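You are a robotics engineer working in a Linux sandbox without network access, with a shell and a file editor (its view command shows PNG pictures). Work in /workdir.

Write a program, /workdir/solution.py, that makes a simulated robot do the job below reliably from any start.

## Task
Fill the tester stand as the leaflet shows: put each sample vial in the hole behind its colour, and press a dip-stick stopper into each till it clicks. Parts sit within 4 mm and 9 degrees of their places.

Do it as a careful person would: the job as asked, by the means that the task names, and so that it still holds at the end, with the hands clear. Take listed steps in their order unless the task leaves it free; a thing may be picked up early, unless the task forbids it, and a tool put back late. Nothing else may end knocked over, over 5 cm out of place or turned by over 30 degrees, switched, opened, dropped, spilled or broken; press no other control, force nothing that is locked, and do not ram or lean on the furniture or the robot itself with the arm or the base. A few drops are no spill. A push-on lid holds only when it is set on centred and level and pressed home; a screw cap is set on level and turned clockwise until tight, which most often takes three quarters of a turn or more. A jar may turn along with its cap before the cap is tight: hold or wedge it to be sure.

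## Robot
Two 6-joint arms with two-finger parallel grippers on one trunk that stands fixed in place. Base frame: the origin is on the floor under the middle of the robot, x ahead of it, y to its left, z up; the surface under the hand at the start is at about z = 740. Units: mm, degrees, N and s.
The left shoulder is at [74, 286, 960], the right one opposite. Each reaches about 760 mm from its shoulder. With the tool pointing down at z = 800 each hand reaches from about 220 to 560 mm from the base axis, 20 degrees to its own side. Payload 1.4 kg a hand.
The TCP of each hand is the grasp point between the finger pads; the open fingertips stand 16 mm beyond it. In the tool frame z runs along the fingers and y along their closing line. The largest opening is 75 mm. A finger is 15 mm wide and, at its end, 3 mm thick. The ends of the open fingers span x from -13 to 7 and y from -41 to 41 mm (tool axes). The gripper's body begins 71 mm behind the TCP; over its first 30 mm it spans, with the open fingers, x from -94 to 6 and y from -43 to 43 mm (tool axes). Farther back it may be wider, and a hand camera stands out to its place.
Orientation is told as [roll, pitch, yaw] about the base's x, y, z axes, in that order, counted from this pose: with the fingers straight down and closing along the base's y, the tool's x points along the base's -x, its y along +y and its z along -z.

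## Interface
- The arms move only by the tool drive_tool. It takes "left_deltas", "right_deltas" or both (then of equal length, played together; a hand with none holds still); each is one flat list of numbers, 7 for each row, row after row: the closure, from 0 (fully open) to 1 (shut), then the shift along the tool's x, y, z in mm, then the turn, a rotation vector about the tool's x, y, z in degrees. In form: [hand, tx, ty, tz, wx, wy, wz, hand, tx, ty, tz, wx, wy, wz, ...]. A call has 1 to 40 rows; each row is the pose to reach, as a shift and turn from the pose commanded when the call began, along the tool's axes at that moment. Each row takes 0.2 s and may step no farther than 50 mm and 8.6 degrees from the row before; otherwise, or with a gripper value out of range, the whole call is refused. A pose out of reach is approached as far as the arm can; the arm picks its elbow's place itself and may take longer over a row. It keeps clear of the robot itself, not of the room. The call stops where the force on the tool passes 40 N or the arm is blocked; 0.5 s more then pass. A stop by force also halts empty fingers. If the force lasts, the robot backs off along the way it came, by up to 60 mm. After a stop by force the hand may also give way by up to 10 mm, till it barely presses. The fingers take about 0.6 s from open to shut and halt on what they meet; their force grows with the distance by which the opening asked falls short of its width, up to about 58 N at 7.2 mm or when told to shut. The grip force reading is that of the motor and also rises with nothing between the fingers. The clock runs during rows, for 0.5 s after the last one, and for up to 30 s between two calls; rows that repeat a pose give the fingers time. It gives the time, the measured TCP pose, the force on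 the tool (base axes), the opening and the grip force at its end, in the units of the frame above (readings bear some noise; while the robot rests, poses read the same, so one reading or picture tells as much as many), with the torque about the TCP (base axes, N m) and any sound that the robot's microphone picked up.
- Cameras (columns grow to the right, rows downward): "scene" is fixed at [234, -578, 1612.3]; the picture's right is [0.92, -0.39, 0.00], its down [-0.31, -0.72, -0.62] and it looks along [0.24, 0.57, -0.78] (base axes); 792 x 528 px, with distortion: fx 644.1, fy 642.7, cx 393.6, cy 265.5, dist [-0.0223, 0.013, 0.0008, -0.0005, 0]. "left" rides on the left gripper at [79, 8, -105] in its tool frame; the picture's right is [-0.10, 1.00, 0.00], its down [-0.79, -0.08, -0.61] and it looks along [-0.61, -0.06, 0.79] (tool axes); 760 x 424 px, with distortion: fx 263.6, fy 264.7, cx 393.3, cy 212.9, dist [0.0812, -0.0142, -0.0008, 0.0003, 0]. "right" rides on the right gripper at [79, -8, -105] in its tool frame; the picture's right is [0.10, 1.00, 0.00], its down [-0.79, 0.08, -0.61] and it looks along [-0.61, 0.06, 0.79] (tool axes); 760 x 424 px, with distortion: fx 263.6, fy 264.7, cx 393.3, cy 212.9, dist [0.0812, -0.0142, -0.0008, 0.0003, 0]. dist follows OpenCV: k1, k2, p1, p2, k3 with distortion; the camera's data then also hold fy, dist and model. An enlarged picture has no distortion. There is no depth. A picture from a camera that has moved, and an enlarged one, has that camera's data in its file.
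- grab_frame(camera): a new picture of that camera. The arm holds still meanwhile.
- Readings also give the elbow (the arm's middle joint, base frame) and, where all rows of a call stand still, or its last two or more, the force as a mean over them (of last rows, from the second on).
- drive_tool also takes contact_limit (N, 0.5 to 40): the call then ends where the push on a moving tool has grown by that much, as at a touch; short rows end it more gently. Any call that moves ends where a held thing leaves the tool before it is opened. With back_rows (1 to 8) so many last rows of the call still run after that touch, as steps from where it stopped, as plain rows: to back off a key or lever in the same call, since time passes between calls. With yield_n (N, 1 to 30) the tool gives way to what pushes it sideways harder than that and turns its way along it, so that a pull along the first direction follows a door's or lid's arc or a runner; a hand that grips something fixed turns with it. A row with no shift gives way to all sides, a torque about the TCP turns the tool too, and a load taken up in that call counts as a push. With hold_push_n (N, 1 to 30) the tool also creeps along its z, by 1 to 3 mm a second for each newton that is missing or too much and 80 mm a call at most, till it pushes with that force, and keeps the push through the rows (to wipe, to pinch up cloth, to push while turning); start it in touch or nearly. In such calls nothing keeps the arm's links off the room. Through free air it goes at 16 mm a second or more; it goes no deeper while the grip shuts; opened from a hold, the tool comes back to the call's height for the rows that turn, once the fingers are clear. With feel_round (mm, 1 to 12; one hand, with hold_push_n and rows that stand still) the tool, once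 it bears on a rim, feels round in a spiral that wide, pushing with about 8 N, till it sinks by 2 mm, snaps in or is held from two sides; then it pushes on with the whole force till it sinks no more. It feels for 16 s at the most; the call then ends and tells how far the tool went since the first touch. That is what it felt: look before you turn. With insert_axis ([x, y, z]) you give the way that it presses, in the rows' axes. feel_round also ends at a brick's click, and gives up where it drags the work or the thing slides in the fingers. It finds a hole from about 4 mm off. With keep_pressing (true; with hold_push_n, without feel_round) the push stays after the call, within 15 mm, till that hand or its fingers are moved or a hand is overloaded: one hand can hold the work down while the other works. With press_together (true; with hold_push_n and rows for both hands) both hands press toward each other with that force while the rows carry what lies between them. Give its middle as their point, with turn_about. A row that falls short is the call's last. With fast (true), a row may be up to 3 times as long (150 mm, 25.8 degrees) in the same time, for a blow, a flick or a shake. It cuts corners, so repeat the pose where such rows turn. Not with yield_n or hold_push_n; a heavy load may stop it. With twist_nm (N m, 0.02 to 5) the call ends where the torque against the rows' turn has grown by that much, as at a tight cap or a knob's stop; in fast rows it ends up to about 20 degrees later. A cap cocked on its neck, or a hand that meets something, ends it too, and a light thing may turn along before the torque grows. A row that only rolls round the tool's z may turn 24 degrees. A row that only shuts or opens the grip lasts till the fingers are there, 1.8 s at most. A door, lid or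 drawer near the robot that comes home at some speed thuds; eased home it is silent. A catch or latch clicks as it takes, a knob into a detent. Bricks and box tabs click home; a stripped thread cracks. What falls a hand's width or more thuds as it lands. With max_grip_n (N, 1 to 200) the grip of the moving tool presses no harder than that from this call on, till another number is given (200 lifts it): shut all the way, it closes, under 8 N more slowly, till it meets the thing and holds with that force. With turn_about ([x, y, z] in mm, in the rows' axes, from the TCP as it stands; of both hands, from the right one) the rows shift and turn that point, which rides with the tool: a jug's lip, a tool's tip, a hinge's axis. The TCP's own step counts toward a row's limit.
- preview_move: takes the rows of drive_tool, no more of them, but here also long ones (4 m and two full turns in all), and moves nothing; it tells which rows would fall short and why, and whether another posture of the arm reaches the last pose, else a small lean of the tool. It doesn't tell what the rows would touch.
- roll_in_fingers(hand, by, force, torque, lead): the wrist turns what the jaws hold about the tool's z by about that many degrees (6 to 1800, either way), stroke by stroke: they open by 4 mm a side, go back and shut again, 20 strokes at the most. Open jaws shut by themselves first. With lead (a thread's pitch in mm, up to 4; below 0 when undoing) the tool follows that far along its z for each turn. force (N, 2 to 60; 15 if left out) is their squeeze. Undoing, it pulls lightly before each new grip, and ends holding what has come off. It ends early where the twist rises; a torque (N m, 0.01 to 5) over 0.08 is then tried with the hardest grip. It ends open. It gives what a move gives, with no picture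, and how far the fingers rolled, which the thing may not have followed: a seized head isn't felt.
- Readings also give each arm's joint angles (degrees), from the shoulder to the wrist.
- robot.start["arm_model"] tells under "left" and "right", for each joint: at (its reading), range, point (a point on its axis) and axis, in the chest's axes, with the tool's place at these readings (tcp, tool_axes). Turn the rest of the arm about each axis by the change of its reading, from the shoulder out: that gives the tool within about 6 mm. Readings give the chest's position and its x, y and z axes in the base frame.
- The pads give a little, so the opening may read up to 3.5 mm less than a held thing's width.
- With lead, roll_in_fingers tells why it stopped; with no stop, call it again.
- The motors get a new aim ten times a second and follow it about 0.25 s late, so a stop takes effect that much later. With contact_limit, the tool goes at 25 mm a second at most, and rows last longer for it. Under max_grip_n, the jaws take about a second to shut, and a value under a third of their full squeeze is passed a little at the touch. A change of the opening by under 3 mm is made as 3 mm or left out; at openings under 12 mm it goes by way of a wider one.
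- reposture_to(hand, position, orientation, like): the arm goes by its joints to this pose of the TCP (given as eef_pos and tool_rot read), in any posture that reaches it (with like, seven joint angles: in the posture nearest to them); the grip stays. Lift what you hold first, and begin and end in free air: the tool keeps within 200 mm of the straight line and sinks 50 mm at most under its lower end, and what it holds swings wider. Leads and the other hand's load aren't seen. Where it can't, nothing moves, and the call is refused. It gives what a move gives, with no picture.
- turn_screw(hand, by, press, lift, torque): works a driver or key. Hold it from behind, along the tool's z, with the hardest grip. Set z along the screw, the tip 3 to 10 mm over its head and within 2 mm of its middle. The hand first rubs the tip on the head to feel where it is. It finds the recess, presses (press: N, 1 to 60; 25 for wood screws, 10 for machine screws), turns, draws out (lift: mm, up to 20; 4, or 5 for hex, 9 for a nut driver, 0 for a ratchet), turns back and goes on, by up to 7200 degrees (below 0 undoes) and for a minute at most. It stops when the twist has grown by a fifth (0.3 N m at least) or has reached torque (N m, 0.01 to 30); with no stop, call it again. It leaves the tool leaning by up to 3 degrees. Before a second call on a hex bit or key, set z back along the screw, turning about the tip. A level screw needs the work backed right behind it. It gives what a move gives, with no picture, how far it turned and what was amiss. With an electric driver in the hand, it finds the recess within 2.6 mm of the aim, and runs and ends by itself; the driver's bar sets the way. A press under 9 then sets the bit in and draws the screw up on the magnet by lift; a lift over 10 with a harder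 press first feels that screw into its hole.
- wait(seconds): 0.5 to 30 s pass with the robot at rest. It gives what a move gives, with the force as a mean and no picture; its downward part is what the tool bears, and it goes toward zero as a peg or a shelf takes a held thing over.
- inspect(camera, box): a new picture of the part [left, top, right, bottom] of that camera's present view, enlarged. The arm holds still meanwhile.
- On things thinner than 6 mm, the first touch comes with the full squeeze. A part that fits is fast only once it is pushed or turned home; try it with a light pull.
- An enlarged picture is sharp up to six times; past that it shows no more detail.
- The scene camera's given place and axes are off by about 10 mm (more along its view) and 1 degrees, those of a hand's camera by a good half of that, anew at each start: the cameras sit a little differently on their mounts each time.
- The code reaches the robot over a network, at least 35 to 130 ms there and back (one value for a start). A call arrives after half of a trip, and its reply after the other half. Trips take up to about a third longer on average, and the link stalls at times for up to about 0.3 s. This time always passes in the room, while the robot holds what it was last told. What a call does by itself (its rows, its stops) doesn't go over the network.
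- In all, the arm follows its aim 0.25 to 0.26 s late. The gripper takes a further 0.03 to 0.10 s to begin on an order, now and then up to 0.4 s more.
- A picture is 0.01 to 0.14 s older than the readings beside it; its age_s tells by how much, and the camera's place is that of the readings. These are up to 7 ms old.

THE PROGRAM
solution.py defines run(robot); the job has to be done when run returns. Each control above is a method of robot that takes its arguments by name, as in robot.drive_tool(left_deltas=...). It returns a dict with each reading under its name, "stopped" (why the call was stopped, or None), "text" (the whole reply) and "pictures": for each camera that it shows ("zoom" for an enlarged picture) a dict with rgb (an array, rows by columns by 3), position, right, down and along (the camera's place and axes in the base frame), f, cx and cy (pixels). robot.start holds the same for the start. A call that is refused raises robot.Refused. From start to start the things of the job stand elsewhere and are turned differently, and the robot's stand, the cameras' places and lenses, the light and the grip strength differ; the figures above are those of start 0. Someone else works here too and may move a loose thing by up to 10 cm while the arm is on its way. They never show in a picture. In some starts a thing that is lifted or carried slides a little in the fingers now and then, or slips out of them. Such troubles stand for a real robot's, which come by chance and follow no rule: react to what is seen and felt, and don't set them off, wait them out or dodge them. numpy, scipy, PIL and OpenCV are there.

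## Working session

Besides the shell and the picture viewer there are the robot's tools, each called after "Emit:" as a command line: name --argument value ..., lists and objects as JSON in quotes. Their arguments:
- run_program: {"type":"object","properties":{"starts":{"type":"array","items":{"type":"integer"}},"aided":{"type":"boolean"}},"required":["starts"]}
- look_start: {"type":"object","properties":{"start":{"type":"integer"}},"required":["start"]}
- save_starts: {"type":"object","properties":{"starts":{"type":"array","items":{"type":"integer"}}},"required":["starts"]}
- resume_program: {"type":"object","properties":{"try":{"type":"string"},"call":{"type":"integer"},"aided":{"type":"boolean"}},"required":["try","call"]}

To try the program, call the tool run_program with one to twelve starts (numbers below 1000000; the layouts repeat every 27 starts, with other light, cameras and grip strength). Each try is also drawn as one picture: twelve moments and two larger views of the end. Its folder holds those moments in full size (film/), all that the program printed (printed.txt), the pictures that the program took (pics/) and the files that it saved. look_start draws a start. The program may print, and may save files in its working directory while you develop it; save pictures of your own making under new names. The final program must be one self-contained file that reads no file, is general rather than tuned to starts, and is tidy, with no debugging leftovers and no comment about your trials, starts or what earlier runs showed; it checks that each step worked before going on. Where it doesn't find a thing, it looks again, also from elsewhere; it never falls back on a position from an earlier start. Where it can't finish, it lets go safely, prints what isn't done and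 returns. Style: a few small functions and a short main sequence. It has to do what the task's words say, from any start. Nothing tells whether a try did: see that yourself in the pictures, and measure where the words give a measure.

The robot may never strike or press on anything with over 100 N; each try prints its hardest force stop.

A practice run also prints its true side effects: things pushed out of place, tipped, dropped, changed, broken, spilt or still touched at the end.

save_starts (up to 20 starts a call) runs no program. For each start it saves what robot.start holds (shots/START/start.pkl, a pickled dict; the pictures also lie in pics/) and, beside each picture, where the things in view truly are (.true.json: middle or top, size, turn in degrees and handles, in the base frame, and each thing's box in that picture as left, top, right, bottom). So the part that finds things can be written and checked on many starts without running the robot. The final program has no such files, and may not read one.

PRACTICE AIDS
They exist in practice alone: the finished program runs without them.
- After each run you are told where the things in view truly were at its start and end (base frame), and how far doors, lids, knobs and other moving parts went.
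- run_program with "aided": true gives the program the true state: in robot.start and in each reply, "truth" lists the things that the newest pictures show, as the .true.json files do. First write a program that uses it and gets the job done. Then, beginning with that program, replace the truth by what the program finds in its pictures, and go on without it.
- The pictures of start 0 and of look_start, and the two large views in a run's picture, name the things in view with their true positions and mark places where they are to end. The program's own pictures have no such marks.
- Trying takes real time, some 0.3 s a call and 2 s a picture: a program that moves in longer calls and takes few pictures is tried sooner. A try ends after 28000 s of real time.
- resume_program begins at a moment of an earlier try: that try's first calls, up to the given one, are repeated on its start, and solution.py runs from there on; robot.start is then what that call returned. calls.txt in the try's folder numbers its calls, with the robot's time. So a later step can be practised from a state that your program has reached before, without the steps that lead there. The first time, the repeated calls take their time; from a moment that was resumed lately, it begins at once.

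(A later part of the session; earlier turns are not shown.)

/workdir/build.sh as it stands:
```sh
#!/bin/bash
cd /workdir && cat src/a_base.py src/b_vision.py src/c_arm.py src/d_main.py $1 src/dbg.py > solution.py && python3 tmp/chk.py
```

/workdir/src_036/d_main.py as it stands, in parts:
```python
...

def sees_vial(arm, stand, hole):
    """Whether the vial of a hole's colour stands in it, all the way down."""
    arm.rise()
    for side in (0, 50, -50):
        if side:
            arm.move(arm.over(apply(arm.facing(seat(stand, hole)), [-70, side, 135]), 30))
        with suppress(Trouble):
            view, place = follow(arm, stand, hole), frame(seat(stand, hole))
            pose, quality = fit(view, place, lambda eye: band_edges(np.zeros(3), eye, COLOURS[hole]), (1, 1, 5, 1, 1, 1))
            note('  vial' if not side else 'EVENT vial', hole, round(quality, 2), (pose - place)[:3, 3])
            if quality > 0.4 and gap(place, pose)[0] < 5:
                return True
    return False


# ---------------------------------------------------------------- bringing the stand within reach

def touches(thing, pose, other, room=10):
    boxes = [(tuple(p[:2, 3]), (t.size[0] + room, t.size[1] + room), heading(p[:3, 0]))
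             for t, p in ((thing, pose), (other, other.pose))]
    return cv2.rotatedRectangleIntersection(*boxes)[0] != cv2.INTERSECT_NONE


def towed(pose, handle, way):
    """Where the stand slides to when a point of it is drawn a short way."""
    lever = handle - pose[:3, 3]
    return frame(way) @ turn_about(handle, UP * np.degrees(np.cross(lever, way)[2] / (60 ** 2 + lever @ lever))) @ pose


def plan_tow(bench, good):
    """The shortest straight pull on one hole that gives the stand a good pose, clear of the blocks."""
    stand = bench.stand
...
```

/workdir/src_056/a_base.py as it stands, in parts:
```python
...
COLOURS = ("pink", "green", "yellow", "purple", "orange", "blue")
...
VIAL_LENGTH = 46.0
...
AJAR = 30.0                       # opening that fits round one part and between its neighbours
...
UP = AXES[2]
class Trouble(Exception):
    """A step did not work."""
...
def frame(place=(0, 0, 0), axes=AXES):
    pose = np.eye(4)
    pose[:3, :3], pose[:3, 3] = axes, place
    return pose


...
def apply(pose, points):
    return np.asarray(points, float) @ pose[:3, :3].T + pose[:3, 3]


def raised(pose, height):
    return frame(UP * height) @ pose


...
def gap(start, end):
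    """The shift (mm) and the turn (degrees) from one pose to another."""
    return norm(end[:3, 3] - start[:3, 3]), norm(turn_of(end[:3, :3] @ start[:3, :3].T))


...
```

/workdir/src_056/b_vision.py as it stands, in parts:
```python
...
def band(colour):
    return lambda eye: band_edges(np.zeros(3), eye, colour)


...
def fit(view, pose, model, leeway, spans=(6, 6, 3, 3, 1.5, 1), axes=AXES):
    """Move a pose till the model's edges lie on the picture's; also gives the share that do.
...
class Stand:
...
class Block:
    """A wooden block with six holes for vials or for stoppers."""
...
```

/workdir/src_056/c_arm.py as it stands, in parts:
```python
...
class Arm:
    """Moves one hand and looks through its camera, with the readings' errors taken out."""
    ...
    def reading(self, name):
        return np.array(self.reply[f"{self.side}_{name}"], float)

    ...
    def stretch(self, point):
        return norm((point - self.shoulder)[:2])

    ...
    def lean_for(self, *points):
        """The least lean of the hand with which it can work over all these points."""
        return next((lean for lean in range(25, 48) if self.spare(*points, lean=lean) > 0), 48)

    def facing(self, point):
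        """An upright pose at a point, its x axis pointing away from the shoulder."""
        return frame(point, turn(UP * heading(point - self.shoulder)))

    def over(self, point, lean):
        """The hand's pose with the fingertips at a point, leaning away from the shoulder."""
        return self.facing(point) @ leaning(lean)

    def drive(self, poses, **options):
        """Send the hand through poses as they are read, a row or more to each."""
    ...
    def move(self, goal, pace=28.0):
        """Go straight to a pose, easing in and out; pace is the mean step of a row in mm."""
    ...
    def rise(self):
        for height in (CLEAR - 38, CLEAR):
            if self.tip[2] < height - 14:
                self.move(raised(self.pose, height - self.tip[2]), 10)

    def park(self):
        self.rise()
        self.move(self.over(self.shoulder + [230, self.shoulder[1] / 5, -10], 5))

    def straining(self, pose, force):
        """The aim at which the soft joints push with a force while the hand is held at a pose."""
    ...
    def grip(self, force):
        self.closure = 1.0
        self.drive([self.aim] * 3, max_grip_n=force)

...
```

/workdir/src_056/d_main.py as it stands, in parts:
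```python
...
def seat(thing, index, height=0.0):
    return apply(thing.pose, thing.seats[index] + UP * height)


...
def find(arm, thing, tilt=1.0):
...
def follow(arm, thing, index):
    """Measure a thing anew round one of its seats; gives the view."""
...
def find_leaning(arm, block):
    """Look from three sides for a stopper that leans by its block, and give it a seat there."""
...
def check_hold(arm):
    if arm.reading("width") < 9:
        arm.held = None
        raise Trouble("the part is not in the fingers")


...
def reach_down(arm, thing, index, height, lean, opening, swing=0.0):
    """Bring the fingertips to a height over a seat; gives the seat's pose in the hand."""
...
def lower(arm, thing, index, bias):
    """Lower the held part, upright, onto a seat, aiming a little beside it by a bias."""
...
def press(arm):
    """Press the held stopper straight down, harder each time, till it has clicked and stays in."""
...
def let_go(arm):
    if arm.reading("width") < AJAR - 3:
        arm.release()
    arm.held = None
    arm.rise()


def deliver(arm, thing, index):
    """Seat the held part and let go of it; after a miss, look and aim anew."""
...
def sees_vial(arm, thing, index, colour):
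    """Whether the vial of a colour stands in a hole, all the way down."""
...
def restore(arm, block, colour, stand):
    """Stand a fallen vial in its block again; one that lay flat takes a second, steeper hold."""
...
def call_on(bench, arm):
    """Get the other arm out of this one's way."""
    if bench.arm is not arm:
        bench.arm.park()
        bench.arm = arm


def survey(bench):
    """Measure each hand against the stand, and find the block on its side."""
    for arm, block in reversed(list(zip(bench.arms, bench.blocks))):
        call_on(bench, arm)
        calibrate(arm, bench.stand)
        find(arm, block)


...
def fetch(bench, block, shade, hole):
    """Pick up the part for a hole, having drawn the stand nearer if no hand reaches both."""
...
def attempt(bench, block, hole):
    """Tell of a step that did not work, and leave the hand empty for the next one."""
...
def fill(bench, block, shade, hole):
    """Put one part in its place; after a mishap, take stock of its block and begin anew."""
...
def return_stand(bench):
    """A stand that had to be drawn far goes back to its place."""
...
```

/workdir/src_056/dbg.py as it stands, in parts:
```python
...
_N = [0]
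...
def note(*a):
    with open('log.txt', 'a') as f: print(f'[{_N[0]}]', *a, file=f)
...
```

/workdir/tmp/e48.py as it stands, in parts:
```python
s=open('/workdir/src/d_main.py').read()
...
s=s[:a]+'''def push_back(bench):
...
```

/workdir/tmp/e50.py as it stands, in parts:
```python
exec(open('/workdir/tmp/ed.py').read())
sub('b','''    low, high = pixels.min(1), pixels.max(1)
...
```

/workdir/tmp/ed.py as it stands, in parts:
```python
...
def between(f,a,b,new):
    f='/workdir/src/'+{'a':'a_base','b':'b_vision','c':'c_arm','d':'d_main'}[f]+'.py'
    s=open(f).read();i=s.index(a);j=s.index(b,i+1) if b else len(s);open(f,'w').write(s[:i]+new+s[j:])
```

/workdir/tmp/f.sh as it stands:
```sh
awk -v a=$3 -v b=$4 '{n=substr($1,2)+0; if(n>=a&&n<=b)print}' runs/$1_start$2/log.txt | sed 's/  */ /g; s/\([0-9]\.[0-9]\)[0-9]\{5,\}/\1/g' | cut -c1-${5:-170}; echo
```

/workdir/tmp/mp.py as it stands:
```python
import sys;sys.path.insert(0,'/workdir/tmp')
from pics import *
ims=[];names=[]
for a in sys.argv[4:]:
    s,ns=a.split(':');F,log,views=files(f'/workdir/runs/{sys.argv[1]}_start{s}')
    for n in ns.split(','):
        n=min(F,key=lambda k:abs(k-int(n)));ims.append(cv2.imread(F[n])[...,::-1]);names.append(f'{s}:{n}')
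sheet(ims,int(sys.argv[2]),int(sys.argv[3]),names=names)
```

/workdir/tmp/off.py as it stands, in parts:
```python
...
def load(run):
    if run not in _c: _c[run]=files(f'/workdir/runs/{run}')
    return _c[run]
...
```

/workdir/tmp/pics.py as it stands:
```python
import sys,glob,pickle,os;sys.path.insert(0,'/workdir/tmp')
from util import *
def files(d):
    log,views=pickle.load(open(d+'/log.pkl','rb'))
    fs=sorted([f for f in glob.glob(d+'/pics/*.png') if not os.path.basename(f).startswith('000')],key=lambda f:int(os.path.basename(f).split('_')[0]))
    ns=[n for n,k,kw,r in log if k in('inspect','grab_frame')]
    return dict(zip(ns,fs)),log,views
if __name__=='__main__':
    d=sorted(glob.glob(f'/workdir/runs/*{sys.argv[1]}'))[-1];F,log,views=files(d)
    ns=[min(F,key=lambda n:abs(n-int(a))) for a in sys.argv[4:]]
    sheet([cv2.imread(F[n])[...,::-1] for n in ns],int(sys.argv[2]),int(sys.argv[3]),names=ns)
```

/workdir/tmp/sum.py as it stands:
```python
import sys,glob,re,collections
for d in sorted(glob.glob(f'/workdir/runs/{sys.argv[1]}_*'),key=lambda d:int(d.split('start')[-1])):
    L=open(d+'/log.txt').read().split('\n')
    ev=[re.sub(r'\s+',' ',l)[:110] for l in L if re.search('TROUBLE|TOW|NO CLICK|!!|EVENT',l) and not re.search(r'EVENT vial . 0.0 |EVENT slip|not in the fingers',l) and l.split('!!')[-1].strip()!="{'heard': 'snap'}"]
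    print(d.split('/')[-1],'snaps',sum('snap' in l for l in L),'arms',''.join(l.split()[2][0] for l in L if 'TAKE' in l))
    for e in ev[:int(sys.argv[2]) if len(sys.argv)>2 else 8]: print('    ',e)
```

```bash
cd /workdir && cat tmp/ed.py; sed -n 120,300p src/d_main.py; grep -n "^def attempt" -B2 -A75 src/d_main.py; sh tmp/f.sh 055 212 418 442 150; sh tmp/f.sh 055 234 418 432 150;  sh tmp/f.sh 055 350 220 234 150
```

```text
def sub(f,a,b):
    f='/workdir/src/'+{'a':'a_base','b':'b_vision','c':'c_arm','d':'d_main'}[f]+'.py'
    s=open(f).read();assert s.count(a)==1,(f,a,s.count(a));open(f,'w').write(s.replace(a,b))
def between(f,a,b,new):
    f='/workdir/src/'+{'a':'a_base','b':'b_vision','c':'c_arm','d':'d_main'}[f]+'.py'
    s=open(f).read();i=s.index(a);j=s.index(b,i+1) if b else len(s);open(f,'w').write(s[:i]+new+s[j:])

def close_up(arm):
    check_hold(arm)
    return arm.look(arm.tip - UP * 13, 3.3)


def check_slip(arm):
    """See whether the held part has shifted; a shift has to show against other backgrounds too."""
    def apart(one, other):
        return norm(apply(one, UP * arm.held.end) - apply(other, UP * arm.held.end))

    poses, start = [arm.held.measure(close_up(arm))], arm.pose
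    note('  held', (inv(arm.held.pose) @ poses[0])[:3, 3], turn_of((inv(arm.held.pose) @ poses[0])[:3, :3]), truth('sample' if arm.held.name == 'vial' else 'dip', arm.tip), arm.reading('width'))
    if apart(poses[0], arm.held.pose) > arm.held.doubt:
        for shift in ((-70, 35, 10), (-100, 0, 20), (-70, -35, 10), (-25, 0, 5)):
            arm.move(frame(arm.facing(arm.tip)[:3, :3] @ shift) @ start)
            poses.append(arm.held.measure(close_up(arm)))
        note('EVENT slip', [np.r_[(inv(arm.held.pose) @ p)[2, 3], turn_of((inv(arm.held.pose) @ p)[:3, :3])[1]] for p in poses])
        arm.held.pose = min(poses, key=lambda pose: sum(apart(pose, other) for other in poses))
    else:
        arm.held.pose = between(arm.held.pose, poses[0], arm.held.trust)


def hover(arm, thing, index, goal, above, allowed):
    """Go to a height over the pose that goal() gives, and look again till the miss is small."""
    point = apply(arm.held.pose, UP * max(arm.held.end, -above)) if arm.held else TIP
    for _ in range(5):
        arm.ease(raised(goal(), above), point)
        follow(arm, thing, index)
        miss = arm.miss(raised(goal(), above), point)
        note('    miss', above, miss @ arm.facing(arm.tip)[:3, :3], arm.trim)
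        if norm(miss[:2] if above else miss) < allowed:
            return
    if norm(miss[:2] if above else miss) > 2 * allowed:
        raise Trouble(f"the hand did not get to its place over the {thing.name}")


def descend(arm, thing, index, goal, steps):
    """Look at a seat from a little way off, then come down over it by steps."""
    arm.rise()
    tip = apply(goal(), TIP)
    arm.move(frame(UP * (CLEAR - tip[2]) - 70 * arm.facing(tip)[:3, 0]) @ goal())
    if arm.held:
        check_slip(arm)
    follow(arm, thing, index)
    if arm.slack(goal()) < -20 or 180 - norm(righting(goal())) > STEEPEST + 5:
        raise Trouble(f"the {thing.name} is out of reach")
    for step in steps:
        hover(arm, thing, index, goal, *step)


def reach_down(arm, thing, index, height, lean, opening, swing=0.0):
    """Bring the fingertips to a height over a seat; gives the seat's pose in the hand."""
    def place():
        return arm.facing(seat(thing, index)) @ frame(axes=turn(UP * swing))

    arm.rise()
    arm.closure = 1 - opening / 75
    descend(arm, thing, index, lambda: place() @ frame([-2, 0, height]) @ leaning(lean),
            ((36, 9), (20, 4), (8, 4), (0, 2) if opening else (1, 3)))
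    return inv(arm.pose) @ place()


def take(arm, block, index, lean):
    """Grip a part. One that only leans is easily upset: it is snatched, with the hand clear of the block."""
    swing, squeeze = 0, 25
    if index >= len(block.holes):
        swing, squeeze = heading(apply(inv(arm.facing(seat(block, index))), block.pose[:3, 3])), 200
        lean = max(lean, 32)
    pose = reach_down(arm, block, index, block.kind.grasp, lean, AJAR, np.clip(swing, -30, 30))
    arm.grip(squeeze)
    note('grasp', pose[:3, 3], apply(inv(pose), TIP))
    pose[1, 3] = 0
    del block.seats[len(block.holes):]
    arm.held, arm.clicked = block.kind(block.parts.pop(index), pose), False
    arm.nudge([3, 0, 14])         # the wrist lags as it rises, and would drag the block along
    check_hold(arm)


def lower(arm, thing, index, bias):
    """Lower the held part, upright, onto a seat, aiming a little beside it by a bias."""
    def goal():
        return arm.facing(seat(thing, index, height)) @ frame([*bias, 0]) @ inv(part.pose)

    part = arm.held
    height = part.seat if isinstance(thing, Stand) else 0
    descend(arm, thing, index, goal, part.steps)
    arm.move(frame(-arm.facing(arm.tip)[:3, 0] - 2.5 * UP) @ goal(), 4)
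    miss = arm.miss(goal())
    note('    in', miss @ arm.facing(arm.tip)[:3, :3], arm.reading('force'), 'slack', arm.slack(goal()))
    check_hold(arm)
    if not arm.clicked and (norm(miss[:2]) > 6 or miss[2] > part.proud):
        raise Trouble(f"the {part.name} did not go in")


def press(arm):
    """Press the held stopper straight down, harder each time, till it has clicked and stays in."""
    start = arm.aim
    for force in (23, 27, 31):
        arm.grip(200)
        rest = arm.read
        pushes = np.interp(range(21), (0, 9, 10, 20), (2, force, force, 3))
        arm.drive([arm.straining(arm.read, -UP * push) for push in pushes])
        note('    press' if force == 23 else 'EVENT press', force, arm.read[:3, 3] - rest[:3, 3], arm.reading('force'))
        if arm.clicked:
            arm.release()
            note('    opened', arm.read[:3, 3] - rest[:3, 3])
        if arm.clicked:
            return
        arm.drive([raised(start, 3)] * 2)
    raise Trouble("the stopper did not click")


def let_go(arm):
    if arm.reading("width") < AJAR - 3:
        arm.release()
    arm.held = None
    arm.rise()


def deliver(arm, thing, index):
    """Seat the held part and let go of it; after a miss, look and aim anew."""
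    for bias in ((-0.5, 0), (0.8, 0), (-1.7, 0), (-0.5, 1), (-0.5, -1)):
        try:
            lower(arm, thing, index, bias)
            if isinstance(thing, Stand) and isinstance(arm.held, Stopper):
                press(arm)
            return let_go(arm)
        except Trouble as trouble:
            note('TROUBLE', trouble)
            reason = trouble
            if not arm.held:
                break
    raise reason


def empty_hand(arm, block):
    """Return a held part to its block or, failing that, set it down on the table."""
    if arm.held:
        free, colour = set(range(len(block.holes))) - set(block.parts), arm.held.colour
        index = min(free, key=lambda hole: abs(arm.stretch(seat(block, hole)) - 400))
        with suppress(Trouble):
            deliver(arm, block, index)
            block.parts[index] = colour
    if arm.held:
        arm.park()
        arm.move(raised(arm.pose, TABLE + 8 - apply(arm.pose @ arm.held.pose, UP * arm.held.end)[2]), 8)
        let_go(arm)


def sees_vial(arm, thing, index, colour):
    """Whether the vial of a colour stands in a hole, all the way down."""
    arm.rise()
    for side in (0, 50, -50):
        if side:
            arm.move(arm.over(apply(arm.facing(seat(thing, index)), [-70, side, 135]), 30))
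        with suppress(Trouble):
            view, place = follow(arm, thing, index), frame(seat(thing, index))
            pose, quality = fit(view, place, band(colour), (1, 1, 5, 1, 1, 1))
            note('  vial' if not side else 'EVENT vial', index, round(quality, 2), (pose - place)[:3, 3])
            if quality > 0.4 and gap(place, pose)[0] < 5:
                return True
    return False


# ---------------------------------------------------------------- a vial that has fallen

def spots(view, colour, middle, reach):
    """The places, level with a middle, that show a patch of a colour the size of a band."""
    marks = [(*point, colour, weight) for radius, weight in ((4, 1), (20, -0.7)) for point in ring(radius, 0)]
    return [pose[:3, 3] for pose in search(view, marks, middle, reach, [0])]


def sight_vial(view, colour, place, attitudes, *starts):
    """Fit a vial whose band is near a place; its glass tells which way round it lies."""
    fits, place = [], spots(view, colour, place, 40)[0]
    for pose in [frame(place, axes) @ frame(-UP * np.mean(BAND)) for axes in attitudes] + list(starts):
        for _ in range(2):
            pose, quality = fit(view, pose, band(colour), (15, 15, 15, 30, 30, 0.1), axes=pose[:3, :3])
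        fits.append((pose, quality))
    shifts = lattice(*[(-0.6, 0, 0.6)] * 3)
512-
513-@contextmanager
514:def attempt(bench, block, hole):
515-    """Tell of a step that did not work, and leave the hand empty for the next one."""
516-    bench.arm.clicked = False
517-    try:
518-        yield
519-    except Trouble as trouble:
520-        print(f"The {block.kind.name} for {COLOURS[hole]} is not in yet: {trouble}.")
521-        note('TROUBLE fill', trouble)
522-        empty_hand(bench.arm, block)
523-
524-
525-def fill(bench, block, shade, hole):
526-    """Put one part in its place; after a mishap, take stock of its block and begin anew."""
527-    for again in range(5):
528-        with attempt(bench, block, hole):
529-            if again:
530-                find(bench.arm, block)
531-            fetch(bench, block, shade, hole)
532-            deliver(bench.arm, bench.stand, hole)
533-        if bench.arm.clicked if block.kind is Stopper else sees_vial(bench.arm, bench.stand, hole, shade):
534-            bench.stand.filled.add(hole)
535-            block.shades.remove(shade)
536-            block.owed.remove(COLOURS[hole])
537-            return
538-        if block.kind is Vial and shade not in block.parts.values():
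539-            return
540-
541-
542-def place_vials(bench):
543-    """The far holes come first; a vial that has fallen waits till the others are out of the way."""
544-    arm, block = bench.arms[0], bench.blocks[0]
545-    for hole in sorted(range(6), key=lambda hole: -arm.stretch(seat(bench.stand, hole))):
546-        fill(bench, block, COLOURS[hole], hole)
547-    for hole, colour in 4 * list(enumerate(COLOURS)):
548-        if colour in block.owed:
549-            with attempt(bench, block, hole):
550-                call_on(bench, arm)
551-                restore(arm, block, colour, bench.stand)
552-                fill(bench, block, colour, hole)
553-
554-
555-def place_stoppers(bench):
556-    """The far vials come first, but a leaning stopper, which sits askew in the hand, goes to the nearest."""
557-    arm, block = bench.arms[1], bench.blocks[1]
558-    call_on(bench, arm)
559-    find(arm, block)
560-    askew = len(block.parts) < len(block.shades) and find_leaning(arm, block)
561-    for hole in sorted(bench.stand.filled, key=lambda hole: arm.stretch(seat(bench.stand, hole)), reverse=not askew):
562-        fill(bench, block, "white", hole)
563-
564-
565-def return_stand(bench):
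566-    """A stand that had to be drawn far goes back to its place."""
567-    for _ in range(3):
568-        if norm(bench.stand.drawn) > 40:
569-            with suppress(Trouble):
570-                push_back(bench)
571-    if norm(bench.stand.drawn) > 50:
572-        raise Trouble("the stand is not back in its place")
573-
574-
575-def run(robot):
576-    arms = Arm(robot, "left"), Arm(robot, "right")
577-    blocks = Block(Vial, 16, 5, 8.4, COLOURS), Block(Stopper, 46, 46, 6.1, ["white"] * 6)
578-    bench = SimpleNamespace(arms=arms, arm=arms[0], stand=Stand(), blocks=blocks)
579-    try:
580-        survey(bench)
581-        place_vials(bench)
582-        place_stoppers(bench)
583-        return_stand(bench)
584-    except (Trouble, robot.Refused) as trouble:
585-        print(f"Stopped: {trouble}.")
586-    for arm in arms:
587-        arm.park()
588-    for block in blocks:
589-        if block.owed:
[418] opened [-2.2 -1.8 -3.3]

[418] fit right tester stand 0.9 [568.9 50.4 734.2] [ 1.1 -1.3 0. ] [-0.1 0. 0. ] -16.0 tip [488.3 85.4 837. ]
[418] miss 46 [1. 2.7 1.1] [-0.9 -0.7 -2.4]
[420] fit right tester stand 0.91 [569.3 49. 734.6] [ 0.6 -1.2 0.4] [-0.1 0. 0. ] -16.0 tip [488.8 83.3 835.6]
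[420] miss 46 [ 0.2 2. -0.6] [-0.3 -0.8 -2.1]
[422] fit right tester stand 0.9 [568.5 49.5 734.4] [-0.9 0.7 -0.2] [-0. -0. 0.] -16.0 tip [490.4 81.4 835.6]
[422] miss 46 [ 0.4 -1.4 -0.5] [-0.1 -0.5 -1.8]
[424] fit right tester stand 0.91 [569. 49.8 734.3] [ 0.5 0.3 -0.2] [ 0. 0.1 -0. ] -16.0 tip [491. 81.9 819.4]
[424] miss 28 [ 0.7 -1.4 1.6] [-0.4 -0.4 -2.1]
[426] fit right tester stand 0.92 [568.6 50.2 734.1] [-0.3 0.4 -0.1] [-0. -0. 0.] -16.0 tip [490.7 82.4 804.8]
[426] miss 13 [ 0.9 -1.3 2. ] [-0.4 -0.3 -2.5]
[428] fit right tester stand 0.92 [568.1 50.9 733.8] [-0.6 0.7 -0.2] [-0. -0. 0.] -15.9 tip [489.7 82.6 800.5]
[428] miss 13 [ 0.3 -1.3 -2. ] [-0.3 -0.2 -1.7]
[429] in [ 3.2 -1.3 6.6] [4.5 4.1 2.1] slack 12.7
[429] TROUBLE the stopper did not go in

[220] held [-0.1 0. 0.7] [0.1 0.6 0. ] [([525.0, 155.0, 860.0], 1)] 12.7
[221] fit left tester stand 0.78 [517.2 101. 734.3] [-2.3 1.2 -2.5] [-0.6 -0. 0. ] -146.9 tip [527.1 158.5 870.9]
[223] fit left tester stand 0.84 [517.5 98.2 734.8] [ 0.3 -1.1 -0.2] [ 0. 0. -0.] -146.9 tip [589.7 138.1 850. ]
[223] miss 59 [-1.4 0.4 -0.3] [-0.1 0.5 -2.7]
[225] fit left tester stand 0.82 [516.8 97.7 735. ] [-0.6 -0.5 0.2] [ 0.1 -0. 0. ] -147.0 tip [590.5 137. 838.6]
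[225] miss 46 [0.1 0.2 1.2] [-0.2 0.6 -2.8]
[227] fit left tester stand 0.82 [515.9 99. 736.7] [-1. 1.1 1.8] [ 0.1 -0.3 0. ] -147.6 tip [591.8 137. 821.7]
[227] miss 28 [1.9 0.3 1. ] [-0.6 0.6 -3.3]
[229] fit left tester stand 0.82 [515.8 99. 736.8] [-0.6 -0.2 0.6] [ 0. -0.1 0. ] -147.8 tip [590.8 137.1 806.9]
[229] miss 13 [0.8 0.4 0.8] [-0.9 0.7 -3.3]
[230] in [2.2 0.6 5.8] [-0.4 -0.5 3.1] slack 17.1
[230] TROUBLE the stopper did not go in
[234] held [-0.1 0.1 0.7] [ 0.8 0.6 -0. ] [([522.0, 158.0, 859.0], 1)] 12.7
```

```bash
cd /workdir && cat > tmp/e58.py <<'E'
exec(open('/workdir/tmp/ed.py').read())
between('d','def press(arm):','def let_go(arm):','''def press(arm, force):
    """Grip the stopper hard and press it straight down."""
    arm.grip(200)
    check_hold(arm)
    rest = arm.read
    pushes = np.interp(range(21), (0, 9, 10, 20), (2, force, force, 3))
    arm.drive([arm.straining(arm.read, -UP * push) for push in pushes])
    note('    press' if arm.clicked and arm.held else 'EVENT press', force, arm.read[:3, 3] - rest[:3, 3], arm.reading('force'), arm.clicked)


''')
between('d','def deliver(arm, thing, index):','def empty_hand','''def deliver(arm, thing, index):
    """Seat the held part and let go of it; after a miss, look and aim anew."""
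    into_vial = isinstance(thing, Stand) and isinstance(arm.held, Stopper)
    for bias in ((-0.5, 0), (0.8, 0), (-1.7, 0), (-0.5, 1), (-0.5, -1)):
        try:
            lower(arm, thing, index, bias)
            if into_vial:
                press(arm, 23)
            return let_go(arm)
        except Trouble as trouble:
            note('TROUBLE', trouble)
            reason = trouble
            if not arm.held or (into_vial and not sees_vial(arm, thing, index)):
                break
    raise reason


''')
between('d','def sees_vial(','# ---------------------------------------------------------------- a vial that has fallen','''def sees_vial(arm, stand, hole):
    """Whether a hole's own vial stands in it, all the way down."""
    arm.rise()
    for side in (0, 50, -50):
        if side:
            arm.move(arm.over(apply(arm.facing(seat(stand, hole)), [-70, side, 135]), 30))
        with suppress(Trouble):
            view, place = follow(arm, stand, hole), frame(seat(stand, hole))
            pose, quality = fit(view, place, band(COLOURS[hole]), (1, 1, 5, 1, 1, 1))
            note('  vial' if not side else 'EVENT vial', hole, round(quality, 2), (pose - place)[:3, 3])
            if quality > 0.4 and gap(place, pose)[0] < 5:
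                return True
    return False


def feels_stopper(arm, stand, hole):
    """Whether a stopper is in a vial; till it has clicked, it is gripped higher up and pressed again."""
    for force in (23, 25, 27):
        if not arm.clicked:
            try:
                reach_down(arm, stand, hole, VIAL_LENGTH + 5, arm.lean_for(seat(stand, hole)), AJAR)
                press(arm, force)
            except Trouble:
                note('EVENT no stopper felt')
                return False
            finally:
                let_go(arm)
    return True


''')
between('d','def fill(bench','def return_stand','''def bring(bench, block, shade, hole, again):
    """Try to put one part in its place; after a mishap, take stock of its block first."""
    with attempt(bench, block, hole):
        if again:
            find(bench.arm, block)
        fetch(bench, block, shade, hole)
        deliver(bench.arm, bench.stand, hole)


def put_vial(bench, hole):
    stand, vials, colour = bench.stand, bench.blocks[0], COLOURS[hole]
    for again in range(5):
        bring(bench, vials, colour, hole, again)
        if sees_vial(bench.arm, stand, hole):
            stand.filled.add(hole)
            vials.shades.remove(colour)
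        if hole in stand.filled or colour not in vials.parts.values():
            return


def put_stopper(bench, hole):
    stand, (vials, stoppers) = bench.stand, bench.blocks
    for again in range(4):
        bring(bench, stoppers, "white", hole, again)
        if len(stoppers.parts) < len(stoppers.shades) and feels_stopper(bench.arm, stand, hole):
            stand.clicked[hole] = bench.arm.clicked
            stoppers.shades.pop()
            return
        if not sees_vial(bench.arm, stand, hole):
            stand.filled.remove(hole)
            vials.shades.append(COLOURS[hole])
            return


def place_vials(bench):
    """The far holes come first; a vial that has fallen waits till the others are out of the way."""
    arm, block, stand = bench.arms[0], bench.blocks[0], bench.stand
    for hole in sorted(set(range(6)) - stand.filled, key=lambda hole: -arm.stretch(seat(stand, hole))):
        put_vial(bench, hole)
    for hole in 3 * list(range(6)):
        if hole not in stand.filled:
            with attempt(bench, block, hole):
                call_on(bench, arm)
                restore(arm, block, COLOURS[hole], stand)
                put_vial(bench, hole)


def place_stoppers(bench):
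    """The far vials come first, but a leaning stopper, which sits askew in the hand, goes to the nearest."""
    arm, block, stand = bench.arms[1], bench.blocks[1], bench.stand
    call_on(bench, arm)
    find(arm, block)
    askew = len(block.parts) < len(block.shades) and find_leaning(arm, block)
    waiting = stand.filled - set(stand.clicked)
    for hole in sorted(waiting, key=lambda hole: arm.stretch(seat(stand, hole)), reverse=not askew):
        put_stopper(bench, hole)


''')
between('d','def run(robot):',None,'''def report(stand):
    for hole, colour in enumerate(COLOURS):
        if hole not in stand.filled:
            print(f"Not done: the {colour} vial and its stopper are not in place.")
        elif not stand.clicked.get(hole):
            print(f"Not done: no stopper has clicked into the {colour} vial.")


def run(robot):
    arms = Arm(robot, "left"), Arm(robot, "right")
    blocks = Block(Vial, 16, 5, 8.4, COLOURS), Block(Stopper, 46, 46, 6.1, ["white"] * 6)
    bench = SimpleNamespace(arms=arms, arm=arms[0], stand=Stand(), blocks=blocks)
    try:
        survey(bench)
        for _ in range(2):        # a second round makes good what the first left undone
            if len(bench.stand.clicked) < len(COLOURS):
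                place_vials(bench)
                place_stoppers(bench)
        return_stand(bench)
    except (Trouble, robot.Refused) as trouble:
        print(f"Stopped: {trouble}.")
    for arm in arms:
        arm.park()
    report(bench.stand)
''')
E
sed -n '586,$p' src/d_main.py; grep -n "owed\|self.filled = " src/*.py; cat final.sh; ls tmp/*.py | tr '\n' ' '
```

```text
    for arm in arms:
        arm.park()
    for block in blocks:
        if block.owed:
            print(f"Not done: no {block.kind.name} is in place for {', '.join(block.owed)}.")
src/b_vision.py:292:    steps = ((56, 9), (35, 4), (26, 2))    # heights over the seat, and the miss allowed at each
src/b_vision.py:353:        self.filled = set()
src/b_vision.py:386:        self.owed = list(COLOURS)     # the holes of the stand that still lack a part of this kind
src/d_main.py:143:def hover(arm, thing, index, goal, above, allowed):
src/d_main.py:151:        if norm(miss[:2] if above else miss) < allowed:
src/d_main.py:153:    if norm(miss[:2] if above else miss) > 2 * allowed:
src/d_main.py:406:def towed(pose, handle, way):
src/d_main.py:418:        tows = [(arm, hole, way, towed(pose, apply(pose, stand.seats[hole]), 5 * way)) for arm, hole, way, pose in tows]
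src/d_main.py:536:            block.owed.remove(COLOURS[hole])
src/d_main.py:548:        if colour in block.owed:
src/d_main.py:589:        if block.owed:
src/d_main.py:590:            print(f"Not done: no {block.kind.name} is in place for {', '.join(block.owed)}.")
#!/bin/bash
cd /workdir && cat src/a_base.py src/b_vision.py src/c_arm.py src/d_main.py | grep -v '^ *note(' | grep -v '^ *rest = arm.read$' > solution.py && python3 tmp/chk.py 1
tmp/aim.py tmp/bl.py tmp/calls.py tmp/cast.py tmp/chk.py tmp/clk.py tmp/clk2.py tmp/drift.py tmp/e1.py tmp/e2.py tmp/e3.py tmp/e4.py tmp/e40.py tmp/e41.py tmp/e42.py tmp/e43.py tmp/e44.py tmp/e45.py tmp/e46.py tmp/e47.py tmp/e48.py tmp/e49.py tmp/e50.py tmp/e58.py tmp/ed.py tmp/err.py tmp/extreme.py tmp/geo.py tmp/head22.py tmp/hv.py tmp/ins.py tmp/kin0.py tmp/lay.py tmp/lib0.py tmp/lift.py tmp/mm.py tmp/mont.py tmp/mp.py tmp/mq.py tmp/mv.py tmp/off.py tmp/pics.py tmp/sl.py tmp/stiff.py tmp/sum.py tmp/t1.py tmp/t2.py tmp/t20.py tmp/t21.py tmp/t22.py tmp/t23.py tmp/t24.py tmp/t25.py tmp/t3.py tmp/t30.py tmp/t31.py tmp/t32.py tmp/t33.py tmp/t34.py tmp/t35.py tmp/t36.py tmp/t4.py tmp/t40.py tmp/t41.py tmp/t42.py tmp/t43.py tmp/t44.py tmp/t5.py tmp/t6.py tmp/t7.py tmp/t8.py tmp/tr.py tmp/track.py tmp/util.py tmp/vis0.py tmp/vis1.py tmp/x_back.py tmp/x_drop.py tmp/x_drop2.py tmp/x_lean.py tmp/x_lean1.py tmp/x_rescue.py tmp/x_slip.py tmp/x_tow.py 
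```

```bash
cd /workdir && cat >> tmp/e58.py <<'E'
sub('b','''        self.owed = list(COLOURS)     # the holes of the stand that still lack a part of this kind
''','')
sub('b','''        self.filled = set()
''','''        self.filled = set()           # the holes that hold their vial
        self.clicked = {}             # for each hole that has a stopper too: whether it has clicked
''')
E
python3 tmp/e58.py && ./build.sh
```

```text
(no output)
```

Emit:
run_program --starts '[395293]' --aided true

```text
start 395293: the program ran to its end; ended at 562 s after 476 calls; force stops 0; side effects: none; picture: runs/058_start395293/film.png
truly, at the start (base frame, mm): marble tester stand middle [530.0, -57.0, 753.0], turned -12.0 degrees; pink sample vial middle [590.0, 117.0, 768.0], turned -70.0 degrees; green sample vial middle [567.0, 68.0, 768.0], turned -70.0 degrees; yellow sample vial middle [576.0, 152.0, 768.0], turned -70.0 degrees; purple sample vial middle [541.0, 139.0, 768.0], turned -70.0 degrees; orange sample vial middle [603.0, 81.0, 768.0], turned -70.0 degrees; blue sample vial middle [554.0, 104.0, 768.0], turned -70.0 degrees; dip-stick stopper middle [461.0, -207.0, 772.0], turned -85.0 degrees; dip-stick stopper middle [465.0, -245.0, 772.0], turned -85.0 degrees; dip-stick stopper middle [468.0, -283.0, 772.0], turned -85.0 degrees; dip-stick stopper middle [499.0, -204.0, 772.0], turned -85.0 degrees; dip-stick stopper middle [503.0, -242.0, 772.0], turned -85.0 degrees; dip-stick stopper middle [506.0, -280.0, 772.0], turned -85.0 degrees; stopper block middle [484.0, -244.0, 763.0], turned -85.0 degrees; blue roll-on bottle middle [545.0, -398.0, 773.0], turned -90.0 degrees; red roll-on bottle middle [605.0, -398.0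, 773.0], turned -90.0 degrees
truly, at the end (base frame, mm): marble tester stand middle [530.0, -57.0, 753.0], turned -12.0 degrees; pink sample vial middle [449.0, -31.0, 771.0], turned -89.0 degrees; green sample vial middle [482.0, -38.0, 771.0], turned -84.0 degrees; yellow sample vial middle [515.0, -45.0, 771.0], turned -90.0 degrees; purple sample vial middle [549.0, -51.0, 771.0], turned -87.0 degrees; orange sample vial middle [581.0, -58.0, 771.0], turned -82.0 degrees; blue sample vial middle [616.0, -66.0, 771.0], turned -86.0 degrees; dip-stick stopper middle [549.0, -51.0, 781.0], turned -71.0 degrees; dip-stick stopper middle [581.0, -58.0, 781.0], turned -68.0 degrees; dip-stick stopper middle [616.0, -66.0, 781.0], turned -63.0 degrees; dip-stick stopper middle [449.0, -31.0, 781.0], turned -63.0 degrees; dip-stick stopper middle [482.0, -38.0, 781.0], turned -60.0 degrees; dip-stick stopper middle [515.0, -45.0, 781.0], turned -58.0 degrees; stopper block middle [484.0, -244.0, 763.0], turned -85.0 degrees; blue roll-on bottle middle [545.0, -398.0, 773.0], turned -90.0 degrees; purple roll-on bottle middle [545.0, -454.0, 773.0], turned -90.0 degrees
```

```bash
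cd /workdir && python3 tmp/sum.py 058 14; grep -E "press|grasp|held" runs/058_start395293/log.txt | tail -22 | sed 's/  */ /g' | cut -c1-140; python3 tmp/clk2.py 58
```

```text
058_start395293 snaps 6 arms rlllllrrrrrr
     [60] EVENT vial 5 0.89 [ 1.1 -0.5 -0.6]
     [417] TROUBLE the stopper did not go in
[183] held [-0. 0.1 2.6] [ 0.2 0.1 -0. ] [([425.0, 8.0, 867.0], 1)] 12.9
[208] grasp [19. -0.9 47.7] [-3.3 1. 34.3]
[213] held [ 0.1 -0.2 3.7] [-0.2 -0.6 -0. ] [([391.0, 15.0, 869.0], 0)] 12.9
[256] grasp [ 7.3 -0.1 16.9] [0.1 0.1 1.5]
[261] held [-0.1 0. 0.4] [0.2 0.8 0. ] [([548.0, -91.0, 866.0], 0)] 12.9
[273] press 23 [-1.2 -0.4 -1.3] [7.9 3.5 1.8] True
[289] grasp [ 6.7 0.9 17.4] [-0.5 -0.9 1.6]
[294] held [-0. -0. 1.2] [-0. 0.5 -0. ] [([519.0, -89.0, 864.0], 0)] 12.9
[308] press 23 [-0.6 -0.5 -1.9] [-10.7 -3.9 2.3] True
[322] grasp [ 6.1 -0.5 17.7] [-1.1 0.5 1.7]
[327] held [-0.1 -0. 0.3] [-0.1 1.4 -0. ] [([485.0, -86.0, 864.0], 0)] 12.9
[339] press 23 [-1.6 -1.3 -2.1] [-11.2 -5.3 1.1] True
[353] grasp [ 6.4 1.3 18. ] [-0.9 -1.3 2.1]
[358] held [-0. 0. 1.7] [ 0.2 0.4 -0. ] [([455.0, -79.0, 865.0], 0)] 12.9
[370] press 23 [-2.9 -1.3 -1.6] [-4.9 -2.8 1.2] True
[392] grasp [ 6.2 2. 17.7] [-1. -1.9 1.8]
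[397] held [-0.1 0. 0.5] [0.4 1.3 0. ] [([422.0, -72.0, 863.0], 1)] 12.9
[422] held [-0.1 0. 0.5] [ 0.2 1.4 -0. ] [([422.0, -77.0, 860.0], 1)] 12.9
[440] press 23 [-1.4 -1.6 -1.5] [0. 0.1 1.7] True
[454] grasp [ 6.9 0.6 18.2] [-0.5 -0.6 2.6]
[459] held [-0. -0. 2.2] [-0.3 0.6 -0. ] [([392.0, -72.0, 859.0], 1)] 12.9
[471] press 23 [-0.2 -1.8 -1.6] [0. 0.1 2.2] True
(782.0, 782.0, 780.0, 'snap') 3
(782.0, 782.0, 781.0, 'snap') 3
```

```bash
cd /workdir && cat tmp/x_lean1.py | head -40; sed -n 327,341p runs/057_start395293/calls.txt
```

```text
def run(robot):
    arms = left, right = Arm(robot, "left"), Arm(robot, "right")
    stand = Stand()
    arm, block = right, Block(Stopper, 46, 46, 6.1, ["white"] * 6)
    call_on(arm, arms)
    calibrate(arm, stand)
    find(arm, block)
    find_leaning(arm, block)
    take(arm, block, 6, max(30, arm.lean_for(seat(block, 6))))
    arm.rise()
    note(truth('dip', arm.tip))
    check_slip(arm)
327 376.4 s drive_tool
328 376.5 s inspect
329 378.1 s drive_tool
330 379.3 s drive_tool
331 384.1 s drive_tool
332 385.1 s drive_tool
333 386.2 s drive_tool
334 391.0 s drive_tool
335 392.0 s drive_tool
336 393.1 s drive_tool
337 396.1 s drive_tool
338 397.0 s drive_tool
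339 398.8 s drive_tool
340 400.6 s drive_tool
341 402.1 s drive_tool
```

Emit:
save_starts --starts '[395293]'

```text
shots/395293: start.pkl, pics/000_scene.true.json, pics/000_right.true.json, pics/000_left.true.json
```

```bash
cd /workdir && cat > tmp/x_replay.py <<'E'

import glob as _g, os as _os, pickle as _p
class _Replay:
    def __init__(s, live, d, upto, start):
        s.live, s.n, s.upto, s.Refused = live, 0, upto, live.Refused
        s.log, s.views = _p.load(open(d + '/log.pkl', 'rb'))
        fs = sorted([f for f in _g.glob(d + '/pics/*.png') if not _os.path.basename(f).startswith('000')], key=lambda f: int(_os.path.basename(f).split('_')[0]))
        s.F = dict(zip([n for n, k, kw, r in s.log if k in ('inspect', 'grab_frame')], fs))
        s.start = _p.load(open(f'/workdir/shots/{start}/start.pkl', 'rb'))
        for c in ('left', 'right'): s.start['pictures'][c]['rgb'] = cv2.imread(f'{d}/pics/000_{c}.png')[..., ::-1]
    def __getattr__(s, k):
        def f(**kw):
            s.n += 1
            if s.n > s.upto: return getattr(s.live, k)(**kw)
            _N[0] += 1
            n, kk, kw0, r = s.log[s.n - 1]
            assert kk == k, (n, kk, k)
            r = dict(r)
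            if n in s.F: r['pictures'] = {('zoom' if k == 'inspect' else kw['camera']): dict(s.views[n][0], rgb=cv2.imread(s.F[n])[..., ::-1])}
            return r
        return f
_run0 = run
def run(robot):
    _run0(_Replay(robot, '/workdir/runs/057_start395293', UPTO, 395293))
E
(echo "UPTO=331"; cat tmp/x_replay.py) > tmp/x.py && ./build.sh tmp/x.py
```

```text
(no output)
```

Emit:
resume_program --try "057_start395293" --call 331 --aided true

```text
start 395293: the program ran to its end; ended at 555 s after 127 calls; force stops 0; side effects: none; picture: runs/060_start395293/film.png
truly, at the start (base frame, mm): marble tester stand middle [530.0, -57.0, 753.0], turned -12.0 degrees; pink sample vial middle [590.0, 117.0, 768.0], turned -70.0 degrees; green sample vial middle [567.0, 68.0, 768.0], turned -70.0 degrees; yellow sample vial middle [576.0, 152.0, 768.0], turned -70.0 degrees; purple sample vial middle [541.0, 139.0, 768.0], turned -70.0 degrees; orange sample vial middle [603.0, 81.0, 768.0], turned -70.0 degrees; blue sample vial middle [554.0, 104.0, 768.0], turned -70.0 degrees; dip-stick stopper middle [461.0, -207.0, 772.0], turned -85.0 degrees; dip-stick stopper middle [465.0, -245.0, 772.0], turned -85.0 degrees; dip-stick stopper middle [468.0, -283.0, 772.0], turned -85.0 degrees; dip-stick stopper middle [499.0, -204.0, 772.0], turned -85.0 degrees; dip-stick stopper middle [503.0, -242.0, 772.0], turned -85.0 degrees; dip-stick stopper middle [506.0, -280.0, 772.0], turned -85.0 degrees; stopper block middle [484.0, -244.0, 763.0], turned -85.0 degrees; blue roll-on bottle middle [545.0, -398.0, 773.0], turned -90.0 degrees; red roll-on bottle middle [605.0, -398.0, 773.0], turned -90.0 degrees
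truly, at the end (base frame, mm): marble tester stand middle [530.0, -57.0, 753.0], turned -12.0 degrees; pink sample vial middle [449.0, -31.0, 771.0], turned -89.0 degrees; green sample vial middle [482.0, -37.0, 771.0], turned -79.0 degrees; yellow sample vial middle [515.0, -44.0, 771.0], turned -91.0 degrees; purple sample vial middle [548.0, -51.0, 771.0], turned -86.0 degrees; orange sample vial middle [581.0, -58.0, 771.0], turned -79.0 degrees; blue sample vial middle [615.0, -65.0, 771.0], turned -87.0 degrees; dip-stick stopper middle [548.0, -51.0, 781.0], turned -72.0 degrees; dip-stick stopper middle [581.0, -58.0, 781.0], turned -68.0 degrees; dip-stick stopper middle [615.0, -65.0, 781.0], turned -65.0 degrees; dip-stick stopper middle [449.0, -31.0, 781.0], turned -62.0 degrees; dip-stick stopper middle [482.0, -37.0, 781.0], turned -61.0 degrees; dip-stick stopper middle [515.0, -44.0, 781.0], turned -57.0 degrees; stopper block middle [484.0, -243.0, 763.0], turned -84.0 degrees; blue roll-on bottle middle [545.0, -398.0, 773.0], turned -90.0 degrees; purple roll-on bottle middle [545.0, -454.0, 773.0], turned -90.0 degrees
```

```bash
cd /workdir && python3 tmp/sum.py 060 14; sh tmp/f.sh 060 395293 328 356 150 | grep -v " fit "
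```

```text
060_start395293 snaps 4 arms rlllllrrrrrr
     [60] EVENT vial 5 0.85 [ 0.8 0.7 -0.6]
     [331] EVENT press 23 [-1. 0.2 -0.3] [4.3 2. 2. ] False
     [346] EVENT press 23 [-1.2 -0.2 -2.1] [-6.5 -3.8 2.6] True
[328] miss 13 [-0.1 0.8 -3. ] [-0. -0.9 -2. ]
[329] in [0.7 1.1 0.3] [-0.4 1. 0.7] slack 22.1
[331] EVENT press 23 [-1. 0.2 -0.3] [4.3 2. 2. ] False
[338] miss 36 [ 0.7 -1.7 0.9] [-0.2 -1. -2.1]
[340] miss 20 [ 1.3 -1.5 1.8] [-0.4 -1.4 -2.6]
[342] miss 8 [ 0.8 -1.3 2.1] [-0.5 -1.3 -3. ]
[344] miss 0 [-0.3 -1.3 -1.1] [-0.5 -1. -2.6]
[346] !! {'heard': 'snap'}
[346] EVENT press 23 [-1.2 -0.2 -2.1] [-6.5 -3.8 2.6] True
[349] TAKE right white 0 2 25 {0: 'white', 1: 'white', 2: 'white'}
[353] miss 36 [ 0.2 -3.4 -0.5] [-0.2 -0.3 -2.2]
[355] miss 20 [ 0.8 -3. 1.1] [-0.4 0.1 -2.5]
```

```bash
cd /workdir && (echo "UPTO=340"; cat tmp/x_replay.py; cat <<'E'
_press = press
def press(arm, force):
    if not 325 < _N[0] < 335: return _press(arm, force)
    start = arm.aim
    for force in (23, 27, 31):
        arm.grip(200)
        pushes = np.interp(range(21), (0, 9, 10, 20), (2, force, force, 3))
        arm.drive([arm.straining(arm.read, -UP * push) for push in pushes])
        arm.drive([raised(start, 3)] * 2)
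    raise Trouble("the stopper did not click")
E
) > tmp/x.py && ./build.sh tmp/x.py
```

```text
(no output)
```

Emit:
resume_program --try "057_start395293" --call 340 --aided true

```text
start 395293: the program ran to its end; ended at 910 s after 397 calls; force stops 0; side effects: none; picture: runs/061_start395293/film.png
truly, at the start (base frame, mm): marble tester stand middle [530.0, -57.0, 753.0], turned -12.0 degrees; pink sample vial middle [590.0, 117.0, 768.0], turned -70.0 degrees; green sample vial middle [567.0, 68.0, 768.0], turned -70.0 degrees; yellow sample vial middle [576.0, 152.0, 768.0], turned -70.0 degrees; purple sample vial middle [541.0, 139.0, 768.0], turned -70.0 degrees; orange sample vial middle [603.0, 81.0, 768.0], turned -70.0 degrees; blue sample vial middle [554.0, 104.0, 768.0], turned -70.0 degrees; dip-stick stopper middle [461.0, -207.0, 772.0], turned -85.0 degrees; dip-stick stopper middle [465.0, -245.0, 772.0], turned -85.0 degrees; dip-stick stopper middle [468.0, -283.0, 772.0], turned -85.0 degrees; dip-stick stopper middle [499.0, -204.0, 772.0], turned -85.0 degrees; dip-stick stopper middle [503.0, -242.0, 772.0], turned -85.0 degrees; dip-stick stopper middle [506.0, -280.0, 772.0], turned -85.0 degrees; stopper block middle [484.0, -244.0, 763.0], turned -85.0 degrees; blue roll-on bottle middle [545.0, -398.0, 773.0], turned -90.0 degrees; red roll-on bottle middle [605.0, -398.0, 773.0], turned -90.0 degrees
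truly, at the end (base frame, mm): marble tester stand middle [530.0, -58.0, 753.0], turned -12.0 degrees; pink sample vial middle [448.0, -31.0, 771.0], turned -90.0 degrees; green sample vial middle [482.0, -38.0, 771.0], turned -89.0 degrees; yellow sample vial middle [514.0, -45.0, 771.0], turned -90.0 degrees; purple sample vial middle [548.0, -51.0, 771.0], turned -1.0 degrees; orange sample vial middle [581.0, -58.0, 771.0], turned -79.0 degrees; blue sample vial middle [615.0, -65.0, 771.0], turned -87.0 degrees; dip-stick stopper middle [650.0, 29.0, 747.0], turned 58.0 degrees; dip-stick stopper middle [581.0, -58.0, 781.0], turned -68.0 degrees; dip-stick stopper middle [615.0, -65.0, 781.0], turned -65.0 degrees; dip-stick stopper middle [448.0, -31.0, 781.0], turned -64.0 degrees; dip-stick stopper middle [482.0, -38.0, 781.0], turned -60.0 degrees; dip-stick stopper middle [514.0, -45.0, 781.0], turned -56.0 degrees; stopper block middle [484.0, -245.0, 763.0], turned -85.0 degrees; blue roll-on bottle middle [545.0, -398.0, 773.0], turned -90.0 degrees; purple roll-on bottle middle [545.0, -454.0, 773.0], turned -90.0 degrees
The vial for purple is not in yet: no purple vial was found.
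The stopper for purple is not in yet: no white stopper was found.
The stopper for purple is not in yet: no white stopper was found.
The stopper for purple is not in yet: no white stopper was found.
The stopper for purple is not in yet: no white stopper was found.
Not done: no stopper has clicked into the purple vial.
```

```bash
cd /workdir && python3 tmp/sum.py 061 40; grep -n "TAKE" runs/061_start395293/log.txt | tail -8 | cut -c1-100
```

```text
061_start395293 snaps 3 arms rlllllrrrrrrl
     [60] EVENT vial 5 0.85 [ 0.8 0.7 -0.6]
     [338] TROUBLE the stopper did not click
     [366] EVENT press 23 [-3.1 -2.9 -7.5] [-8.8 -4. 0.2] False
     [382] EVENT no stopper felt
     [463] TROUBLE the stopper did not go in
     [514] TROUBLE fill no purple vial was found
     [528] EVENT pick purple -75 [([510.0, -73.0, 773.0], 90)]
     [563] EVENT pick purple 57 [([258.0, 227.0, 747.0], 90)]
     [636] EVENT leaning [(np.float64(0.24043531432336412), array([46.8, 37.2, 30.4])), (np.float64(0.2131150796127
     [636] TROUBLE fill no white stopper was found
     [655] EVENT no stopper felt
     [667] TROUBLE fill no white stopper was found
     [682] EVENT no stopper felt
     [694] TROUBLE fill no white stopper was found
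     [713] EVENT no stopper felt
     [720] TROUBLE fill no white stopper was found
     [731] EVENT no stopper felt
129:[183] TAKE left pink 1 0 26 {1: 'pink'}
157:[227] TAKE right white 3 5 35 {0: 'white', 1: 'white', 2: 'white', 3: 'white', 4: 'white', 5: 'w
182:[260] TAKE right white 4 4 29 {0: 'white', 1: 'white', 2: 'white', 4: 'white', 5: 'white'}
213:[299] TAKE right white 5 3 25 {0: 'white', 1: 'white', 2: 'white', 5: 'white'}
282:[390] TAKE right white 0 2 25 {0: 'white', 1: 'white', 2: 'white'}
311:[433] TAKE right white 1 1 25 {1: 'white', 2: 'white'}
353:[483] TAKE right white 2 0 25 {2: 'white'}
420:[596] TAKE left purple 5 3 36 {5: 'purple'}
```

```bash
cd /workdir && sh tmp/f.sh 061 395293 338 384 150 | grep -v " fit "; python3 tmp/mp.py 061 4 480 395293:341,346,355,363,370,378,383,385; cat runs/0[45]*/log.txt | grep -E "^\[[0-9]+\] +(EVENT )?vial" | sed 's/EVENT//' | awk '{print int($4*10)/10}' | sort -n | uniq -c
```

```text
[338] TROUBLE the stopper did not click
[341] vial 3 0.63 [-0.2 -1.5 -0.7]
[344] held [-0.1 0.1 1.9] [0.9 1. 0. ] [([483.0, -85.0, 863.0], 2)] 12.5
[347] miss 59 [-0.4 -2.5 3.5] [ 0.1 -0.5 -2.9]
[349] miss 46 [ 0.7 -2.5 5.3] [-0.2 -0.2 -3.8]
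[351] miss 46 [-1.5 -2.4 1. ] [ 0.1 0.2 -4. ]
[353] miss 46 [-1.7 -1.6 0.3] [ 0.4 0.6 -3.8]
[355] miss 46 [-1.5 -1.5 0.3] [ 0.7 1. -3.7]
[357] miss 46 [ 0.5 -1.5 0.3] [ 0.4 0.9 -3.6]
[359] miss 28 [ 1.5 -1.4 3.3] [-0.1 0.9 -4.3]
[361] miss 13 [ 1. -1.3 3.2] [-0.5 0.7 -4.9]
[363] miss 13 [-0.3 -1.2 -0.5] [-0.3 0.3 -4.5]
[364] in [-1.9 -0.4 -2.2] [0.8 0.7 0.3] slack 21.0
[366] EVENT press 23 [-3.1 -2.9 -7.5] [-8.8 -4. 0.2] False
[373] miss 36 [ 0. -1.1 0.4] [-0.1 0.3 -4.3]
[375] miss 20 [-1.2 -1. 2.3] [ 0.2 0.6 -4.6]
[377] miss 8 [-0.4 -1. 3.8] [ 0.2 0.5 -5.3]
[379] miss 0 [-1. -1. -2.3] [ 0.6 0.1 -4.3]
[381] miss 0 [-0.5 -1.1 -1.4] [ 0.5 0.5 -3.7]
[382] EVENT no stopper felt

     77 0
      1 0.2
      7 0.6
     33 0.7
     99 0.8
     41 0.9
```

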